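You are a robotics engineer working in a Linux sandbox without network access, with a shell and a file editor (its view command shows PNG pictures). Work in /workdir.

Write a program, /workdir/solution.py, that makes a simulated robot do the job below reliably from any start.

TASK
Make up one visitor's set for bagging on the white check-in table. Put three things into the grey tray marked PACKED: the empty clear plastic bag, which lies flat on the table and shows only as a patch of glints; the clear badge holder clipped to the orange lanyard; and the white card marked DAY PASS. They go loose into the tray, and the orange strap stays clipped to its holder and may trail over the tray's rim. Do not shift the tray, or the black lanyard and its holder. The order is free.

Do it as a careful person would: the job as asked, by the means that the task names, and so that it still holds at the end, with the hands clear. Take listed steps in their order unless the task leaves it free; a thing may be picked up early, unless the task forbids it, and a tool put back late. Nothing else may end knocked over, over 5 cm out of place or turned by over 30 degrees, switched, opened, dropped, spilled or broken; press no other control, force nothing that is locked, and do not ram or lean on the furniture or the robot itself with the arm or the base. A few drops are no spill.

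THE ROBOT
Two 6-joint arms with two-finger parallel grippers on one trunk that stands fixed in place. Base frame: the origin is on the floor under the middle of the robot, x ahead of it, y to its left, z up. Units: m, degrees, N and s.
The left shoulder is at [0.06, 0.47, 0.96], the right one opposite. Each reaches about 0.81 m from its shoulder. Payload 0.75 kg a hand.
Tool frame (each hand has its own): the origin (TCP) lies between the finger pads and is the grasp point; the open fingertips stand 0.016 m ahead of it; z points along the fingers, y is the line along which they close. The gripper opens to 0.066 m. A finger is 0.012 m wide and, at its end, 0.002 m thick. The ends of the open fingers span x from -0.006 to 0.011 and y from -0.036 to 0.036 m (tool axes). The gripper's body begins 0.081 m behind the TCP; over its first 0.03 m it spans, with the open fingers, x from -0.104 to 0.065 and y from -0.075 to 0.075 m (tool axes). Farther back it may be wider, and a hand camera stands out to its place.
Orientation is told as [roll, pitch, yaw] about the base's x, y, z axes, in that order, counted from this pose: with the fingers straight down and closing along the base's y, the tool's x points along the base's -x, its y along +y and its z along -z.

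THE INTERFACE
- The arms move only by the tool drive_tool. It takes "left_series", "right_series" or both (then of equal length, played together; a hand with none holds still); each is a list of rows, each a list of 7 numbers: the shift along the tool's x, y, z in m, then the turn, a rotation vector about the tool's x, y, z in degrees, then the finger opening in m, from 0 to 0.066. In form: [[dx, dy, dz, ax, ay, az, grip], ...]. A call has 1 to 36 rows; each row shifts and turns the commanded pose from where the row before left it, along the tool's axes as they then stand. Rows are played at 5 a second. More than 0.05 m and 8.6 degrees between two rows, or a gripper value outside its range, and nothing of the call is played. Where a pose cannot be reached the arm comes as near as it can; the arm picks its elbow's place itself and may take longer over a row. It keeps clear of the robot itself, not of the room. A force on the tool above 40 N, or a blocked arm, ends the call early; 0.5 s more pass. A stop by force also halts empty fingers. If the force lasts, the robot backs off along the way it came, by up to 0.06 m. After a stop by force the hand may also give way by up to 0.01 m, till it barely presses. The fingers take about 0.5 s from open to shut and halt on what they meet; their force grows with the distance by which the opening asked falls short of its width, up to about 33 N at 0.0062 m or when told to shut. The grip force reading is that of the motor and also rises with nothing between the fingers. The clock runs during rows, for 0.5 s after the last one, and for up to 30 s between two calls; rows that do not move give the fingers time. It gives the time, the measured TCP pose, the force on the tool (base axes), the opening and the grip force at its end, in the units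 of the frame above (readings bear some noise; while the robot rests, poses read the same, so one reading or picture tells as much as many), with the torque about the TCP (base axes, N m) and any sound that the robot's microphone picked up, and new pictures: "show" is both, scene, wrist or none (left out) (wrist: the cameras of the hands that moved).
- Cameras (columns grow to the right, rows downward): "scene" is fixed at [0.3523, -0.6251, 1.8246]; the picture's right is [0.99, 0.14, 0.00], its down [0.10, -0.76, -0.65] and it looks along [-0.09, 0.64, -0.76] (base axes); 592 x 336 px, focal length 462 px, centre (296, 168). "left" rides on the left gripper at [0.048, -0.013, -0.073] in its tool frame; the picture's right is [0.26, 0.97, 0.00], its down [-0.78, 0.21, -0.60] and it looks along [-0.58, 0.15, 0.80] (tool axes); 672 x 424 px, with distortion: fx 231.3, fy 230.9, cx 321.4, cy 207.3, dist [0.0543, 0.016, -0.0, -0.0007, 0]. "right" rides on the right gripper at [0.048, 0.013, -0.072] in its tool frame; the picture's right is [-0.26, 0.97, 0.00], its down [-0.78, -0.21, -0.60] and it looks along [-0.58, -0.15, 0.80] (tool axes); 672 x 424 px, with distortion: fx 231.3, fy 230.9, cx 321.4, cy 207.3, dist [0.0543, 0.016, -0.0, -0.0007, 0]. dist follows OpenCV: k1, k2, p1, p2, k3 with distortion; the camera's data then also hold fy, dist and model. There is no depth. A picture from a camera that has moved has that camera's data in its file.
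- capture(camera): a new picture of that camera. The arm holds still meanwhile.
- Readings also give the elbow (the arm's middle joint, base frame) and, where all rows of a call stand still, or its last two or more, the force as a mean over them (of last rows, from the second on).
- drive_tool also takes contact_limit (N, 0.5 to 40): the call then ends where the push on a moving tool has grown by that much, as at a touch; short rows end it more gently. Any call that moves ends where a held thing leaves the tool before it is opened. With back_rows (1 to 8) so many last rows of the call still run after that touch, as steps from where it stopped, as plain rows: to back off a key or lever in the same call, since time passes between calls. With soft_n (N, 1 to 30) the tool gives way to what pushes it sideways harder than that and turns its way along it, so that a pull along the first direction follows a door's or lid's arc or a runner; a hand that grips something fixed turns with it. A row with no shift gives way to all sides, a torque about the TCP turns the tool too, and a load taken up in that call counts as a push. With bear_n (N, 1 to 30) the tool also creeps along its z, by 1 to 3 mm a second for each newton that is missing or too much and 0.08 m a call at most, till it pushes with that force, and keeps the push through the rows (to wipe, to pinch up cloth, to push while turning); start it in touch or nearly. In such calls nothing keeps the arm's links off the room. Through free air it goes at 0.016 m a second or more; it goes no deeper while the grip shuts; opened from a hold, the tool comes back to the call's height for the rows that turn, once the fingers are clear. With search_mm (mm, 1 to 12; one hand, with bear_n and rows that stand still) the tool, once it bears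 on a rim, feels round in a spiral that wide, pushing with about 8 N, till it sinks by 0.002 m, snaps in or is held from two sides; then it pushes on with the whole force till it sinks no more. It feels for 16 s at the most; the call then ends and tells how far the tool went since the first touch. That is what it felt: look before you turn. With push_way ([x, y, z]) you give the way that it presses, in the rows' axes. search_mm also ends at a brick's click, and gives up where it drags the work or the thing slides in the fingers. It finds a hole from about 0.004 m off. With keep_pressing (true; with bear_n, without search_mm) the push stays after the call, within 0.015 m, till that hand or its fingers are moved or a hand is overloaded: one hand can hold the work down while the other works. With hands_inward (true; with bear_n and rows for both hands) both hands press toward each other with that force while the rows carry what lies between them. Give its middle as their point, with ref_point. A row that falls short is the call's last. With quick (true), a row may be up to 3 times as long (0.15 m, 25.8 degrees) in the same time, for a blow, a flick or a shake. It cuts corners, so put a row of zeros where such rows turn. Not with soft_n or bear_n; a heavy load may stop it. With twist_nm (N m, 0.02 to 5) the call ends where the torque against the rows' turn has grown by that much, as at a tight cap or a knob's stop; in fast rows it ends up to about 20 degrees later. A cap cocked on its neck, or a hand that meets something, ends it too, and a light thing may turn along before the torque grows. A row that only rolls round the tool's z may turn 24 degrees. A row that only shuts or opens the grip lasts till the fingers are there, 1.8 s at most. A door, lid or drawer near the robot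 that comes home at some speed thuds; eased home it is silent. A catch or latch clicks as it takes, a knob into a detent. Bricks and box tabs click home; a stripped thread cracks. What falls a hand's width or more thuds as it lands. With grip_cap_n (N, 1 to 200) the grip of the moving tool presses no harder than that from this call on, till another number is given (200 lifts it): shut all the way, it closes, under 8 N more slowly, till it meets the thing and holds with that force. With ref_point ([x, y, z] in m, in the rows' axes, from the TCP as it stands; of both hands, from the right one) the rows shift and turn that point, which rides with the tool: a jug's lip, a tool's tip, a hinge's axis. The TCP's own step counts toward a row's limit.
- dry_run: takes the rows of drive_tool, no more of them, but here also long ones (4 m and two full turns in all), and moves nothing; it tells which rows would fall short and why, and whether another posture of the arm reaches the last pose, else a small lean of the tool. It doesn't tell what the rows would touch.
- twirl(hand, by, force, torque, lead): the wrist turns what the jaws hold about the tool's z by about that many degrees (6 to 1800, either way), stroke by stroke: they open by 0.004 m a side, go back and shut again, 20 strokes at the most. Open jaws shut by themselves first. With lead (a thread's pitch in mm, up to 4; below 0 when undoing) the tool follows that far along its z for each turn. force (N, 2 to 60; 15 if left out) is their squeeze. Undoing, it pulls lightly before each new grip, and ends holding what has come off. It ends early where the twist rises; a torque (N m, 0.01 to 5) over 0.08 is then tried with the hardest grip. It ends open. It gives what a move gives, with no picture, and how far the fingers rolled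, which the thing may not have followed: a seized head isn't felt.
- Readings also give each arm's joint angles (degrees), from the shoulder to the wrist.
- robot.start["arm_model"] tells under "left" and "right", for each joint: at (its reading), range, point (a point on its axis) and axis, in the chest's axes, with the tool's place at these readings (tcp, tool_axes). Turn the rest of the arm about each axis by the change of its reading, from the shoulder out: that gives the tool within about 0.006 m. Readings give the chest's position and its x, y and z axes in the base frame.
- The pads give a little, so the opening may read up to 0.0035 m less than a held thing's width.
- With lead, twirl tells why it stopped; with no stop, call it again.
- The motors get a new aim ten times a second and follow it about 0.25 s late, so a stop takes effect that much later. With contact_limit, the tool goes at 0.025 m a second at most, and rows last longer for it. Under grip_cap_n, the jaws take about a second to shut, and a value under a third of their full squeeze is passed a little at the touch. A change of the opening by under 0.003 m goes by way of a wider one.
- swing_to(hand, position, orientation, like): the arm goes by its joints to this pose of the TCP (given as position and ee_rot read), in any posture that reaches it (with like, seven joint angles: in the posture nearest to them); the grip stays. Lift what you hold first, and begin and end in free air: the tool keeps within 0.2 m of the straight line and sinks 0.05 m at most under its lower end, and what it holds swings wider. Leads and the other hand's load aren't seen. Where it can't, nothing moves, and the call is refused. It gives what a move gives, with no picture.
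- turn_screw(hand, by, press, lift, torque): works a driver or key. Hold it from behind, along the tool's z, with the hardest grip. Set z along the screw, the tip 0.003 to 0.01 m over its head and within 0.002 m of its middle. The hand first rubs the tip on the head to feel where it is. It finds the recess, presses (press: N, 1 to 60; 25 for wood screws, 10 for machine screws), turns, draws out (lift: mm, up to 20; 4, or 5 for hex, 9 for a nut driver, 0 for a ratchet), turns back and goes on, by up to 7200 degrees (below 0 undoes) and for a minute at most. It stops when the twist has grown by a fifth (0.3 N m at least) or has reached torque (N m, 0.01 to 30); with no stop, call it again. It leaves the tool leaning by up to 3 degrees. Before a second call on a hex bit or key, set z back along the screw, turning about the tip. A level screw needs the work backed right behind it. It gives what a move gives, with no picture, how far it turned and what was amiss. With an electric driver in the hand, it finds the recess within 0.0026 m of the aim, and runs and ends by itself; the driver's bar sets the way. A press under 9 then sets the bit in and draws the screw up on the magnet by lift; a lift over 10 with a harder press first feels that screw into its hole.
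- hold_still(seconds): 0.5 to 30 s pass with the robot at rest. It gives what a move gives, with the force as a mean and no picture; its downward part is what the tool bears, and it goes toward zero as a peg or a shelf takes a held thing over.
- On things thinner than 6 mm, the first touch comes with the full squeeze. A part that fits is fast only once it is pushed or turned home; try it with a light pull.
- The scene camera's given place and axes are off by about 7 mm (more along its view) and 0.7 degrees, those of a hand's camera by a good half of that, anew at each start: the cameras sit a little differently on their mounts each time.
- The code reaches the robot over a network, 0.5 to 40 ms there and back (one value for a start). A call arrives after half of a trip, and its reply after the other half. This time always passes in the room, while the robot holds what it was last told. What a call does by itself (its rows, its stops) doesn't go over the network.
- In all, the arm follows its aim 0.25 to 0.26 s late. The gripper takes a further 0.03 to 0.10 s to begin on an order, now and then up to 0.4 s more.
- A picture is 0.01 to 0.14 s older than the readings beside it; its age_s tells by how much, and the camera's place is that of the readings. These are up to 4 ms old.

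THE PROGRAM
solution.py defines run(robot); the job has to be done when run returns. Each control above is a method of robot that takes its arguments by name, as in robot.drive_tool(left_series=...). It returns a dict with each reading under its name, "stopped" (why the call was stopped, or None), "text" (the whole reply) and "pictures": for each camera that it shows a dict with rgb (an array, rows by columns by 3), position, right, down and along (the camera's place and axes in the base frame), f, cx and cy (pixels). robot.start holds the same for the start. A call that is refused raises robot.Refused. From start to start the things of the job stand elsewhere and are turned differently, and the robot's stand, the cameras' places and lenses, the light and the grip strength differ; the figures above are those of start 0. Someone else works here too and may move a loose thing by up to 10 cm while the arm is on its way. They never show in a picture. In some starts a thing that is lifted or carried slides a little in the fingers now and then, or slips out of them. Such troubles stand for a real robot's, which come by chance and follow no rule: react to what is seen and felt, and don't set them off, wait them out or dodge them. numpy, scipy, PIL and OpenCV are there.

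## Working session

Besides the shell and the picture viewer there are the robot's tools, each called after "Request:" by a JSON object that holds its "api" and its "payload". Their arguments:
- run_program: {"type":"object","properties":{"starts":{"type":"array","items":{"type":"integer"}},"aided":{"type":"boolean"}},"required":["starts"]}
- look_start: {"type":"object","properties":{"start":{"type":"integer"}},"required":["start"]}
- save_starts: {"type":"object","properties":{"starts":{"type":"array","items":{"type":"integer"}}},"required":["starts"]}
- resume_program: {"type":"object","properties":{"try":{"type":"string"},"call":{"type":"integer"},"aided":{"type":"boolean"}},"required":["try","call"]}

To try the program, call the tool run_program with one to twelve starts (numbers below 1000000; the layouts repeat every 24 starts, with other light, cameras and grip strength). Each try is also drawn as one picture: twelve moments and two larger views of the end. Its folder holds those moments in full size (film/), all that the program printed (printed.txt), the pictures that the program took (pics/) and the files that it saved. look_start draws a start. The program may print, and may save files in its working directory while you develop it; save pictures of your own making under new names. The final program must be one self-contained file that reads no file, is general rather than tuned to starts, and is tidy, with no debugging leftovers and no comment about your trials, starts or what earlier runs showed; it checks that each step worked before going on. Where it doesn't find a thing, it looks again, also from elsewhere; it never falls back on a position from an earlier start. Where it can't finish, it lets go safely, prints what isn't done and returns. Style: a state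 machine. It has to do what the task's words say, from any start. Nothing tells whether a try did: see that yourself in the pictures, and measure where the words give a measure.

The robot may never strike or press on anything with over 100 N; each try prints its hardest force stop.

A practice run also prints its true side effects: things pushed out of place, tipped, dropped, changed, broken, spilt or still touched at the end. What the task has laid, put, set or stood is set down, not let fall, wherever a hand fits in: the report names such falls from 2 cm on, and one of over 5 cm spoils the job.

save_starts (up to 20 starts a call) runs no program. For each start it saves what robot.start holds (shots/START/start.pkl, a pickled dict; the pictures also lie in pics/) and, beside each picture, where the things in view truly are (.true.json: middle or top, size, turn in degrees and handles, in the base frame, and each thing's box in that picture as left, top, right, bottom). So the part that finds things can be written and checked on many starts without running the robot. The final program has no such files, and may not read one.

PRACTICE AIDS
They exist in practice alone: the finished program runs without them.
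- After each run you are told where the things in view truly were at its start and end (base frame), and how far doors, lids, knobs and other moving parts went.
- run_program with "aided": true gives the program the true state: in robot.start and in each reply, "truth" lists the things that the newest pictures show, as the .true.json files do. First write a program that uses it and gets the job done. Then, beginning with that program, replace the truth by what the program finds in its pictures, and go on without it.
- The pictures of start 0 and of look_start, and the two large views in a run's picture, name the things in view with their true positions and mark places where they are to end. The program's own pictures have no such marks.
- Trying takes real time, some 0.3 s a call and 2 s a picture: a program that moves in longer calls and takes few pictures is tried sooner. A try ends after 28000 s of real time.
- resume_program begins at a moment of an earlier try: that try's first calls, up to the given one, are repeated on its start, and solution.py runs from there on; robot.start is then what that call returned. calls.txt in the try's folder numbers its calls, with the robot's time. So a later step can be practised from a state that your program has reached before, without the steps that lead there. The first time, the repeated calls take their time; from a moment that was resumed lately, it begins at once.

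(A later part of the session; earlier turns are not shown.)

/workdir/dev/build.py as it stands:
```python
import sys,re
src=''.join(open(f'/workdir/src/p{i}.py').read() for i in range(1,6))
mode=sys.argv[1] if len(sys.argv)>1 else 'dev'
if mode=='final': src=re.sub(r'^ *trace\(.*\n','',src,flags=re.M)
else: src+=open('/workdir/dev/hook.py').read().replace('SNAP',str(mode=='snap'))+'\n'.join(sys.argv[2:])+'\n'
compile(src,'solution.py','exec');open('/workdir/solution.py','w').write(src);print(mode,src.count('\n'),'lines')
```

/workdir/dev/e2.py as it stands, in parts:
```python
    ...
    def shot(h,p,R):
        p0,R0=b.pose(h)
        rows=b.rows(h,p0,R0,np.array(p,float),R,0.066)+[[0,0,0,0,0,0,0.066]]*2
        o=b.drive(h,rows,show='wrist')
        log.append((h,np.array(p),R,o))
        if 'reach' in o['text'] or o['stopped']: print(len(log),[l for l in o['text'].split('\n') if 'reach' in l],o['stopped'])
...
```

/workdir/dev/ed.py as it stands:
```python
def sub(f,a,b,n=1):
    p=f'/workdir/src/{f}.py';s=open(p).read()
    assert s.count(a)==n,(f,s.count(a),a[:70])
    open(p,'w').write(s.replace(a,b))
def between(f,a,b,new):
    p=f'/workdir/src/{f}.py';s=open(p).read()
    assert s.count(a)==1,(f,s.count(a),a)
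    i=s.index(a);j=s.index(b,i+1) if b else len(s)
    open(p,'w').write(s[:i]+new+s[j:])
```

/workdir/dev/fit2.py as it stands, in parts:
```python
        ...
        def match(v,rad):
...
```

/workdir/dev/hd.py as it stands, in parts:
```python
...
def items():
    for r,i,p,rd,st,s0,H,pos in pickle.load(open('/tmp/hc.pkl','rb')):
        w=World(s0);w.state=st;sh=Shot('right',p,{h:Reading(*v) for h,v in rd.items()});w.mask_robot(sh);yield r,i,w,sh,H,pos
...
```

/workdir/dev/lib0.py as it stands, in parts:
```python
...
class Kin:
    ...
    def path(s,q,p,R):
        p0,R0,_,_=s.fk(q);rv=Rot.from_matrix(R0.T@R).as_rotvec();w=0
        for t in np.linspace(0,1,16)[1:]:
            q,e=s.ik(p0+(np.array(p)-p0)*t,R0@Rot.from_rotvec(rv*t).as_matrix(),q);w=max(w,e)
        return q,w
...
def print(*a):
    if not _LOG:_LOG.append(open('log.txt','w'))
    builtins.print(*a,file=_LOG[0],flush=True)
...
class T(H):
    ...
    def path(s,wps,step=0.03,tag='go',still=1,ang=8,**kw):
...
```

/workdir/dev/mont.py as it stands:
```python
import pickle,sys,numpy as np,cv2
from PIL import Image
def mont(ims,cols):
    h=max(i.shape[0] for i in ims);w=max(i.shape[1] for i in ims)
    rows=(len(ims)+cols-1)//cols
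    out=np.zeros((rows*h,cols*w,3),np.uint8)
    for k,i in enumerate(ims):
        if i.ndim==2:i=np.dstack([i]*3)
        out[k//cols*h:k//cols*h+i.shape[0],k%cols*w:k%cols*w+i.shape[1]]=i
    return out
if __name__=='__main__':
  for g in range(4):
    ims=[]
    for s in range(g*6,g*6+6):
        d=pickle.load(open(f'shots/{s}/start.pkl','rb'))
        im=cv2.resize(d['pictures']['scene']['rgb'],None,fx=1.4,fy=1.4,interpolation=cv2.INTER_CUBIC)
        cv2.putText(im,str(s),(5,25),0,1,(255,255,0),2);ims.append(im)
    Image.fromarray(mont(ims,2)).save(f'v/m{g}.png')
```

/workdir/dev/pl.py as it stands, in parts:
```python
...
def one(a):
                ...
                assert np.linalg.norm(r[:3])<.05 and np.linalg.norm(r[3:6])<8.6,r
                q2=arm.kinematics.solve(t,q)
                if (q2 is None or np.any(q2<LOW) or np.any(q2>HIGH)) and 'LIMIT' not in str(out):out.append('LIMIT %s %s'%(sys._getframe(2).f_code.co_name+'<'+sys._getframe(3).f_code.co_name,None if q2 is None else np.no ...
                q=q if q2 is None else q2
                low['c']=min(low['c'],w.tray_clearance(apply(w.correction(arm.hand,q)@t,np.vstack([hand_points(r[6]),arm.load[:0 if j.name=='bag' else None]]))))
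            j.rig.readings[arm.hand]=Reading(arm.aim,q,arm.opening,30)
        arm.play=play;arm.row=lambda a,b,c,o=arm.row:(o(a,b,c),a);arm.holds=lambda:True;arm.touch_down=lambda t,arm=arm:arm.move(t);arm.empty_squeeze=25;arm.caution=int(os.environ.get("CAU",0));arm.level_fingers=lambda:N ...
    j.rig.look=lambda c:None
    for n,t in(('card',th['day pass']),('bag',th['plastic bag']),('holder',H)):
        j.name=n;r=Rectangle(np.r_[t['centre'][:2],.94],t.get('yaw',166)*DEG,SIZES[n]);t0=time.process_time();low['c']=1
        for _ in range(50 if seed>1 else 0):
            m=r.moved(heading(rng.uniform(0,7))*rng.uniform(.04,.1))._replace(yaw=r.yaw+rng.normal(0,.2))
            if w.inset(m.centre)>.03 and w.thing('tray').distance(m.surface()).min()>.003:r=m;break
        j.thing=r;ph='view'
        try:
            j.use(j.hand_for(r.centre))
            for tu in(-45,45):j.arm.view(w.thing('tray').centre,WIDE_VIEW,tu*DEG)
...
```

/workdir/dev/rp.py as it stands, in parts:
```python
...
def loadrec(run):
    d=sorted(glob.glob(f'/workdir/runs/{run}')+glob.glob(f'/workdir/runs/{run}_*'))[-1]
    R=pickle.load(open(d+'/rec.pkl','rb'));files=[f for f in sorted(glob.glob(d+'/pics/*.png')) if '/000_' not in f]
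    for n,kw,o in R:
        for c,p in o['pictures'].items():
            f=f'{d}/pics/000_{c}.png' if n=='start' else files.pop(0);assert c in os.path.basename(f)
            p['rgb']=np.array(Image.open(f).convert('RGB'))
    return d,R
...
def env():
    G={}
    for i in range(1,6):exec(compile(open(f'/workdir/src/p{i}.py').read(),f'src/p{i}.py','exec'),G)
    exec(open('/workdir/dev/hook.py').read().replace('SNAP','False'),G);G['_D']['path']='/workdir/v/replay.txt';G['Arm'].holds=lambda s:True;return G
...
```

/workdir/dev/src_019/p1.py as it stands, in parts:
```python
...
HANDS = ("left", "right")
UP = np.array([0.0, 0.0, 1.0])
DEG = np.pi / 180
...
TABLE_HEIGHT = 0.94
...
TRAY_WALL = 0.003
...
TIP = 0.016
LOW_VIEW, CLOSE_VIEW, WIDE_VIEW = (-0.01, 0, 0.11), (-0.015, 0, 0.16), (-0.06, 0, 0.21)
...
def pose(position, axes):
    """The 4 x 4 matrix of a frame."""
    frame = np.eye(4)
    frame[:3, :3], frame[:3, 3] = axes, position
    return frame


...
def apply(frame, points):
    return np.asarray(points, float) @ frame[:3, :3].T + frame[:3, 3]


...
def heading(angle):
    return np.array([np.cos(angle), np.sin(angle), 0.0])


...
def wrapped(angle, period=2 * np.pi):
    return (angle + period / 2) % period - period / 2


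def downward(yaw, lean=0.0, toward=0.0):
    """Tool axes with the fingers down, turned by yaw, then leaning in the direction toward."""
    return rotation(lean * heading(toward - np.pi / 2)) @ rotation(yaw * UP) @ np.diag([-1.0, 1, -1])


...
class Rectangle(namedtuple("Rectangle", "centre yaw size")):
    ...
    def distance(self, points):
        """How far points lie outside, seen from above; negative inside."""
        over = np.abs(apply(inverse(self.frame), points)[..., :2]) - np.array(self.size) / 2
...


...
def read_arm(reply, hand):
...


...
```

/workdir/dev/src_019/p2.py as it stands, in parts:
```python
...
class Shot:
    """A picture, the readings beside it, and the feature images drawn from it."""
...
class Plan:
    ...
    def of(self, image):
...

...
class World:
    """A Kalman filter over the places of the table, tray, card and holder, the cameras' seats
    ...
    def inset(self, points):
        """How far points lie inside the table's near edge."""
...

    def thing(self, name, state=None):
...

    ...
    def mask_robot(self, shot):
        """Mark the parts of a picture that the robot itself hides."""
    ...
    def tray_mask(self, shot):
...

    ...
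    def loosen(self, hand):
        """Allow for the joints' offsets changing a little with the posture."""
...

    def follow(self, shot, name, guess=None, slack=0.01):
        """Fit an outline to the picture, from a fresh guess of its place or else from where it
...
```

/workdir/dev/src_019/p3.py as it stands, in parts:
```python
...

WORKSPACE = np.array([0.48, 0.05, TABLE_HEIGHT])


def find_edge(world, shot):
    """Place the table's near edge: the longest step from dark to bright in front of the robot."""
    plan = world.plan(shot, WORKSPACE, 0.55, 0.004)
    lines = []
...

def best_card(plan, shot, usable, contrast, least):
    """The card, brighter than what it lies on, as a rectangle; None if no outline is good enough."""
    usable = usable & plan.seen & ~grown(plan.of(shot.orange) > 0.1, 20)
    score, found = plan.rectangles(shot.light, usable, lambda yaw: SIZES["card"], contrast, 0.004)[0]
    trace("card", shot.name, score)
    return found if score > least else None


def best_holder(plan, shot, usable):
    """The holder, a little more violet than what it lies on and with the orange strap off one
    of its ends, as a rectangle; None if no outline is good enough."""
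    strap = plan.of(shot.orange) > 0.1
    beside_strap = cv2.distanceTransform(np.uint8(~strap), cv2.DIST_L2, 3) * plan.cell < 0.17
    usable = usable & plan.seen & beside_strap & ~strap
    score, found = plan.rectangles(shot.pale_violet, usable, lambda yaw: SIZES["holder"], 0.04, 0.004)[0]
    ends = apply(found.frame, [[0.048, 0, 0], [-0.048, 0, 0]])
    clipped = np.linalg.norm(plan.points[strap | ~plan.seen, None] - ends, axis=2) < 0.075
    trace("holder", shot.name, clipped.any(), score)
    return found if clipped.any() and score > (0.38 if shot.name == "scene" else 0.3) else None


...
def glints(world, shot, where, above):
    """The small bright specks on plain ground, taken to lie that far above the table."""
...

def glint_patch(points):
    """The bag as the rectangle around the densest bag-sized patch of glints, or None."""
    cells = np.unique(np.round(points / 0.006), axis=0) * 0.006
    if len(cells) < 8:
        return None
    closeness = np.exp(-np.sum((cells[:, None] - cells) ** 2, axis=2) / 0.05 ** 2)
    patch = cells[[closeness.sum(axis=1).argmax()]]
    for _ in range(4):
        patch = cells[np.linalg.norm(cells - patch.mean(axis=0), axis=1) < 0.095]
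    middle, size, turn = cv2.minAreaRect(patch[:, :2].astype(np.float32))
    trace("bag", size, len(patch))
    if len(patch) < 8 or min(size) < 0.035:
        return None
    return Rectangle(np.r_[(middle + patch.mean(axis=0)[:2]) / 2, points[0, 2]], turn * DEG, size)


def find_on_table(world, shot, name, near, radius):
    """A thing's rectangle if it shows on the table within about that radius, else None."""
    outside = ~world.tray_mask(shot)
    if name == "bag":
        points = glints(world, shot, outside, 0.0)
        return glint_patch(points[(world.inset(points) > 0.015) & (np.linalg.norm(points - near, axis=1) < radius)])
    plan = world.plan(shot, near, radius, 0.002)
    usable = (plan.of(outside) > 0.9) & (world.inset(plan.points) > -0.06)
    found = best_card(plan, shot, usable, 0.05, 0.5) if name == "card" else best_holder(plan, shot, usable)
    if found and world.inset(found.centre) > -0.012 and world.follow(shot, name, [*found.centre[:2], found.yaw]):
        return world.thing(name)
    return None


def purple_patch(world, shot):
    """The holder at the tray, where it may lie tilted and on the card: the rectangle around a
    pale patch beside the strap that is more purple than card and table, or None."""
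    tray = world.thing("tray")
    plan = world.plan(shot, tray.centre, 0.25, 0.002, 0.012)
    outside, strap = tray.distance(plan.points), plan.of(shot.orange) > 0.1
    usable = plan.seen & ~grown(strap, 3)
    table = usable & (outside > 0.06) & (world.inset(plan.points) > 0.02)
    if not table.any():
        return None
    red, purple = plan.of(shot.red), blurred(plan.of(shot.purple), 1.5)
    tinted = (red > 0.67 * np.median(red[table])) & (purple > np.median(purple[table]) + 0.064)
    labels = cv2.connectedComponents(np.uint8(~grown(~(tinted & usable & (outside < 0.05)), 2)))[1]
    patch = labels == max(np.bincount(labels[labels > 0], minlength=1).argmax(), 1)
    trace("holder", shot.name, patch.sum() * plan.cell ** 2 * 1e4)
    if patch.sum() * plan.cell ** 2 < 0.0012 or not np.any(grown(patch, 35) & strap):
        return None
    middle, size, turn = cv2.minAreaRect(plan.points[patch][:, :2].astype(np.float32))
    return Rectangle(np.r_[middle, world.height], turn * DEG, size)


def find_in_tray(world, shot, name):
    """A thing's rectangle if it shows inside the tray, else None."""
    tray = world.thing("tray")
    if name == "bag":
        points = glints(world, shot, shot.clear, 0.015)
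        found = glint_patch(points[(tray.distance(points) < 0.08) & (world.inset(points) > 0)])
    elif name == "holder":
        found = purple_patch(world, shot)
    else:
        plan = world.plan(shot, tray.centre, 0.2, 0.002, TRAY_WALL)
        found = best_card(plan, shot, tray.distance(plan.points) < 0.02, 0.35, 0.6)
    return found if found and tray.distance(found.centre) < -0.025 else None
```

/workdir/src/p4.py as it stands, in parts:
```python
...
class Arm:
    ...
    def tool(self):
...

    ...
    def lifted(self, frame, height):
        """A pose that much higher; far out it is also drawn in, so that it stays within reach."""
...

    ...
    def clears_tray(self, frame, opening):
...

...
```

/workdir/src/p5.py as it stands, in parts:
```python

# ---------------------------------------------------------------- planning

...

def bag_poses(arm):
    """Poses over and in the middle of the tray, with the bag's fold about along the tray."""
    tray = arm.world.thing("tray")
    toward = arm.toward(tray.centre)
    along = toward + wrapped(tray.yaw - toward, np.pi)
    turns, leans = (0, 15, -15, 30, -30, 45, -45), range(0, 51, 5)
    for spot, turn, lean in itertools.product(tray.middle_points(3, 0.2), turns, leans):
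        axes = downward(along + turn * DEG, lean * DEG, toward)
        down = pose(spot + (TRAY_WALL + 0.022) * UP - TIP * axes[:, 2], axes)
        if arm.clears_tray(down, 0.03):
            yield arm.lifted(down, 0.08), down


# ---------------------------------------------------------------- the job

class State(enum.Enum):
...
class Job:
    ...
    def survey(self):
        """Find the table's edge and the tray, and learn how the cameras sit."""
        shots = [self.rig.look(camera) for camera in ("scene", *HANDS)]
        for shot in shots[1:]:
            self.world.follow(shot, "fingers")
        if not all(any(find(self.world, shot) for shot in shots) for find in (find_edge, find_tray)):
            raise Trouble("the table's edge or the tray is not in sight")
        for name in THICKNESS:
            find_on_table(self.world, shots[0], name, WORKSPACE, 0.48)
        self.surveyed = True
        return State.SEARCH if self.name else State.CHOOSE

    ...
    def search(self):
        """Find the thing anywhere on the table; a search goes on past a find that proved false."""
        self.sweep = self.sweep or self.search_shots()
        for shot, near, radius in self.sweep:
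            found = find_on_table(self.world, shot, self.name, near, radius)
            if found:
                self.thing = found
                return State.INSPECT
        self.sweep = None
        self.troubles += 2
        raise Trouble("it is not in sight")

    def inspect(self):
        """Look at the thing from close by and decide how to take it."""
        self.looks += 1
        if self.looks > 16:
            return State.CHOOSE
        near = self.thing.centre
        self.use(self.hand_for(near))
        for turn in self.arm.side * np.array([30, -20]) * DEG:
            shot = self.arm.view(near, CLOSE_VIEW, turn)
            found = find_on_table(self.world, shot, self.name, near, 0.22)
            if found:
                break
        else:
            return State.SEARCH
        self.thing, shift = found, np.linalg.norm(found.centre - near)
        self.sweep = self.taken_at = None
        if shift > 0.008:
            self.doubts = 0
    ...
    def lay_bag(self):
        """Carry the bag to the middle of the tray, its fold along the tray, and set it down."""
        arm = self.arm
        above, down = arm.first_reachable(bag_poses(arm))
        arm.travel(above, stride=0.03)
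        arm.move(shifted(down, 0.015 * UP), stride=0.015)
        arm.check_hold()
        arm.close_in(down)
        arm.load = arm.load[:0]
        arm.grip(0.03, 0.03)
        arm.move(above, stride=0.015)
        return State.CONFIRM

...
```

```bash
cd /workdir && cat > dev/fp.py <<'E'
"""table finds in every recorded picture: right / false, with scores"""
import sys;sys.path.insert(0,'/workdir/dev')
from rp import *
from multiprocessing import Pool
L={}
def tr_(k,*a):
    if k=='follow':L['share']=round(a[2],2)
    elif k in('card','holder','bag'):L['score']=round(float(a[-1]),2)
G=env();G['trace']=tr_;globals().update({k:v for k,v in G.items() if not k.startswith('__')})
def one(r):
    d,R=loadrec(r);w=World(R[0][2]);rd={};th={};out=[]
    for i,(n,kw,o) in enumerate(R):
        tr=o.get('truth') or [];tr=tr.get('things',[]) if isinstance(tr,dict) else tr
        for t in tr:th[t['name']]=t
        rd.update({h:read_arm(o,h) for h in HANDS if h+'_position' in o})
        T=th['packed tray'];H=th["orange lanyard's badge holder"]
        if i==0:
            w.state[w.slot['tray']]=[*T['centre'][:2],(T['yaw']+90)*DEG];w.state[w.slot['edge']]=[H['centre'][0]-.032,0];w.placed.add('tray');s=w.slot['tray'];w.covariance[s,s]=1e-5
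        if n!='capture':continue
        c=kw['camera']
        if c!='scene' and not(rd[c].tool[2,3]>1.06 and rd[c].width>.06):continue
        sh=Shot(c,o['pictures'][c],rd);w.mask_robot(sh)
        if c!='scene':w.loosen(c)
        w.follow(sh,'tray')
        if c=='scene':near,rad=WORKSPACE,.48
        else:
            t=w.tool(c,rd[c]);near=min((apply(t,v) for v in(CLOSE_VIEW,WIDE_VIEW)),key=lambda p:abs(p[2]-.94));near[2]=.94;rad=.3
        for k in sys.argv[1].split(','):
            L.clear();s,cv,pl=w.state.copy(),w.covariance.copy(),set(w.placed);f=find_on_table(w,sh,k,near,rad);w.state,w.covariance,w.placed=s,cv,pl
            if f:out.append((k,c=='scene',bool(np.linalg.norm((f.centre-th[G['_NM'][k]]['centre'])[:2])<.05),r[:3]+'_'+r[9:],i,f.centre[:2].round(2).tolist(),L.get('score'),float(L.get('share',0))))
    return out
if __name__=='__main__':
    from collections import defaultdict
    A=defaultdict(list);np.set_printoptions(precision=2)
    for o in Pool(2).imap(one,[os.path.basename(d) for a in sys.argv[2:] for d in sorted(glob.glob(f'/workdir/runs/{a}*'))]):
        for x in o:A[x[:3]].append(x[3:])
    for k,v in sorted(A.items()):
        print(k,len(v),'score',np.percentile([x[3] for x in v],[0,5,10,25,50,100]),'share',np.percentile([x[4] for x in v],[0,5,10,25,50,100]))
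        if not k[2]:print(*[' '.join(map(str,x)) for x in v[:24]],sep='; ')
E
time OMP_NUM_THREADS=1 python dev/fp.py card,holder,bag 018 019 020 021 022
```

```text
('bag', False, False) 6 score [ 8.    8.25  8.5   9.    9.   13.  ] share [0. 0. 0. 0. 0. 0.]
018_13 3 [0.42, -0.58] 9.0 0.0; 019_17 3 [0.44, -0.57] 8.0 0.0; 019_20 25 [0.52, 0.19] 13.0 0.0; 020_1 3 [0.4, -0.56] 9.0 0.0; 020_7 3 [0.41, -0.55] 11.0 0.0; 022_20 25 [0.52, 0.19] 9.0 0.0
('bag', False, True) 138 score [ 8.  10.7 12.  20.  30.  84. ] share [0. 0. 0. 0. 0. 0.]
('bag', True, True) 89 score [ 8.   8.  11.4 19.  28.  46. ] share [0. 0. 0. 0. 0. 0.]
('card', False, False) 5 score [0.5  0.5  0.5  0.5  0.51 0.61] share [0.6  0.6  0.61 0.62 0.62 0.65]
018_6 3 [0.42, -0.44] 0.61 0.64; 019_18 43 [0.81, 0.28] 0.5 0.6; 019_23 3 [0.34, -0.41] 0.51 0.65; 020_1 3 [0.37, -0.38] 0.5 0.62; 022_6 3 [0.42, -0.44] 0.61 0.62
('card', False, True) 117 score [0.5  0.56 0.58 0.75 0.95 1.01] share [0.63 0.95 0.98 1.   1.   1.  ]
('card', True, False) 12 score [0.5  0.51 0.51 0.52 0.54 0.64] share [0.66 0.71 0.75 0.75 0.86 0.95]
018_15 38 [0.29, 0.25] 0.51 0.66; 018_15 62 [0.28, 0.16] 0.52 0.91; 018_6 38 [0.53, -0.25] 0.57 0.92; 018_6 63 [0.53, -0.25] 0.58 0.95; 019_20 63 [0.39, 0.31] 0.5 0.75; 019_21 64 [0.38, 0.25] 0.52 0.75; 020_7 127 [0.31, -0.36] 0.64 0.84; 021_105 38 [0.4, 0.25] 0.54 0.86; 021_105 60 [0.4, 0.25] 0.53 0.95; 022_103 66 [0.41, 0.25] 0.55 0.86; 022_20 41 [0.39, 0.31] 0.51 0.75; 022_6 38 [0.53, -0.25] 0.57 0.94
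('card', True, True) 61 score [0.57 0.69 0.77 0.94 0.97 1.01] share [0.92 0.94 0.94 1.   1.   1.  ]
('holder', False, False) 3 score [0.35 0.35 0.35 0.35 0.35 0.36] share [0.7  0.72 0.73 0.78 0.87 0.91]
019_21 82 [0.66, -0.27] 0.35 0.87; 019_21 84 [0.66, -0.27] 0.36 0.91; 019_22 86 [0.57, 0.18] 0.35 0.7
('holder', False, True) 74 score [0.31 0.38 0.4  0.45 0.57 0.74] share [0.61 0.67 0.73 0.96 0.98 1.  ]
('holder', True, True) 86 score [0.38 0.39 0.4  0.42 0.48 0.59] share [0.88 0.88 0.9  0.95 1.   1.  ]
real	2m36.087s
user	4m55.264s
sys	0m2.386s
```

```bash
cd /workdir && python - <<'E'
import glob,re,numpy as np
from collections import defaultdict
A=defaultdict(list)
for d in sorted(glob.glob('runs/01[4-9]_*')+glob.glob('runs/02*')):
    st=''
    try:f=open(d+'/log.txt')
    except:continue
    for l in f:
        if l.startswith('##'):st=l.split()[1]
        m=re.match(r'\s+(card|holder|bag) (.*) (\S+)$',l)
        if m and st=='INSPECT':A[m[1]].append(float(m[3]))
for k,v in A.items():print(k,len(v),sorted(v)[:14],np.median(v))
E
sed -i 's/clipped = np.linalg.norm(plan.points\[strap | ~plan.seen, None\] - ends, axis=2) < 0.075/clipped = np.linalg.norm(plan.points[strap, None] - ends, axis=2) < 0.075/' src/p3.py;  OMP_NUM_THREADS=1 python dev/fp.py holder 018 019 020 021 022
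```

```text
card 110 [0.56, 0.58, 0.71, 0.8, 0.83, 0.86, 0.87, 0.87, 0.87, 0.87, 0.88, 0.88, 0.9, 0.9] 0.95
bag 55 [22.0, 26.0, 27.0, 31.0, 39.0, 41.0, 42.0, 46.0, 46.0, 47.0, 49.0, 49.0, 49.0, 55.0] 62.0
holder 49 [0.55, 0.56, 0.57, 0.57, 0.57, 0.57, 0.57, 0.57, 0.57, 0.57, 0.57, 0.57, 0.57, 0.58] 0.58
('holder', False, False) 1 score [0.35 0.35 0.35 0.35 0.35 0.35] share [0.7 0.7 0.7 0.7 0.7 0.7]
019_22 86 [0.57, 0.18] 0.35 0.7
('holder', False, True) 74 score [0.31 0.38 0.4  0.45 0.57 0.74] share [0.61 0.67 0.73 0.96 0.98 1.  ]
('holder', True, True) 86 score [0.38 0.39 0.4  0.42 0.48 0.59] share [0.88 0.88 0.9  0.95 1.   1.  ]
```

```bash
cd /workdir && cat > /tmp/e.py <<'E'
import sys;sys.path.insert(0,'dev')
from ed import *
sub('p3','''WORKSPACE = np.array([0.48, 0.05, TABLE_HEIGHT])
''','''WORKSPACE = np.array([0.48, 0.05, TABLE_HEIGHT])

# The least outline score or count of glints that is worth a closer look, and that is acted on.
HINT = {"card": 0.5, "holder": 0.38, "bag": 8}
PROOF = {"card": 0.68, "holder": 0.42, "bag": 15}
''')
sub('p3','def best_holder(plan, shot, usable):','def best_holder(plan, shot, usable, least):')
sub('p3','score > (0.38 if shot.name == "scene" else 0.3) else None','score > least else None')
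sub('p3','def glint_patch(points):','def glint_patch(points, least):')
sub('p3','if len(cells) < 8:','if len(cells) < least:')
sub('p3','if len(patch) < 8 or','if len(patch) < least or')
between('p3','def find_on_table(','def purple_patch(','''def find_on_table(world, shot, name, near, radius, least):
    """A thing's rectangle if it shows on the table within about that radius, else None."""
    outside = ~world.tray_mask(shot)
    if name == "bag":
        points = glints(world, shot, outside, 0.0)
        close = (world.inset(points) > 0.015) & (np.linalg.norm(points - near, axis=1) < radius)
        return glint_patch(points[close], least[name])
    plan = world.plan(shot, near, radius, 0.002)
    usable = (plan.of(outside) > 0.9) & (world.inset(plan.points) > -0.06)
    found = (best_card if name == "card" else best_holder)(plan, shot, usable, least[name])
    if not found or world.inset(found.centre) < -0.012:
        return None
    return world.thing(name) if world.follow(shot, name, [*found.centre[:2], found.yaw]) else None


''')
sub('p3','def best_card(plan, shot, usable, contrast, least):','def best_card(plan, shot, usable, least, contrast=0.05):')
sub('p3','< 0.02, 0.35, 0.6)','< 0.02, 0.6, contrast=0.35)')
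sub('p3','''        found = glint_patch(points[(tray.distance(points) < 0.08) & (world.inset(points) > 0)])''','''        close = (tray.distance(points) < 0.08) & (world.inset(points) > 0)
        found = glint_patch(points[close], HINT[name])''')
sub('p5','name, WORKSPACE, 0.48)','name, WORKSPACE, 0.48, HINT)')
sub('p5','self.name, near, radius)','self.name, near, radius, HINT)')
sub('p5','self.name, near, 0.22)','self.name, near, 0.22, PROOF)')
between('p5','def bag_poses(','# ------','''def bag_poses(arm):
    """Poses over and in the tray, a little short of its middle, with the bag's fold about along it."""
    tray = arm.world.thing("tray")
    toward = arm.toward(tray.centre)
    along = toward + wrapped(tray.yaw - toward, np.pi)
    turns, leans = np.array([0, 15, -15, 30, -30, 45, -45]) * DEG, np.arange(0, 51, 5) * DEG
    for turn, short, lean in itertools.product(turns, (0.02, 0.0, -0.02), leans):
        axes = downward(along + turn, lean, toward)
        tips = tray.centre - short * heading(along) + (TRAY_WALL + 0.022) * UP
        down = pose(tips - TIP * axes[:, 2], axes)
        if arm.clears_tray(down, 0.03):
            yield arm.lifted(down, 0.08), down


''')
sub('p5','''"""Carry the bag to the middle of the tray, its fold along the tray, and set it down."""''','''"""Carry the bag into the tray and set it down on what already lies there."""''')
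E
cat dev/ed.py; python /tmp/e.py; grep -n "def bag_poses" -A18 src/p5.py; grep -n "def purple" -B3 src/p3.py; sed -i "s/for n,t in(('card',th\['day pass'\]),('bag',th\['plastic bag'\]),('holder',H)):/for n,t in(('card',th['day pass']),('holder',H),('bag',th['plastic bag'])):/" dev/pl.py; time OMP_NUM_THREADS=1 python dev/pl.py 0 1 2 5
```

```text
def sub(f,a,b,n=1):
    p=f'/workdir/src/{f}.py';s=open(p).read()
    assert s.count(a)==n,(f,s.count(a),a[:70])
    open(p,'w').write(s.replace(a,b))
def between(f,a,b,new):
    p=f'/workdir/src/{f}.py';s=open(p).read()
    assert s.count(a)==1,(f,s.count(a),a)
    i=s.index(a);j=s.index(b,i+1) if b else len(s)
    open(p,'w').write(s[:i]+new+s[j:])
112:def bag_poses(arm):
113-    """Poses over and in the tray, a little short of its middle, with the bag's fold about along it."""
114-    tray = arm.world.thing("tray")
115-    toward = arm.toward(tray.centre)
116-    along = toward + wrapped(tray.yaw - toward, np.pi)
117-    turns, leans = np.array([0, 15, -15, 30, -30, 45, -45]) * DEG, np.arange(0, 51, 5) * DEG
118-    for turn, short, lean in itertools.product(turns, (0.02, 0.0, -0.02), leans):
119-        axes = downward(along + turn, lean, toward)
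120-        tips = tray.centre - short * heading(along) + (TRAY_WALL + 0.022) * UP
121-        down = pose(tips - TIP * axes[:, 2], axes)
122-        if arm.clears_tray(down, 0.03):
123-            yield arm.lifted(down, 0.08), down
124-
125-
126-# ---------------------------------------------------------------- the job
127-
128-class State(enum.Enum):
129-    SURVEY = "survey"
130-    CHOOSE = "choose"
118-    return world.thing(name) if world.follow(shot, name, [*found.centre[:2], found.yaw]) else None
119-
120-
121:def purple_patch(world, shot):
10.1 hr 30/54@-1 c7
real	1m39.628s
user	3m16.087s
sys	0m0.151s
```

```bash
cd /workdir && python dev/build.py dev
```

```text
dev 1524 lines
```

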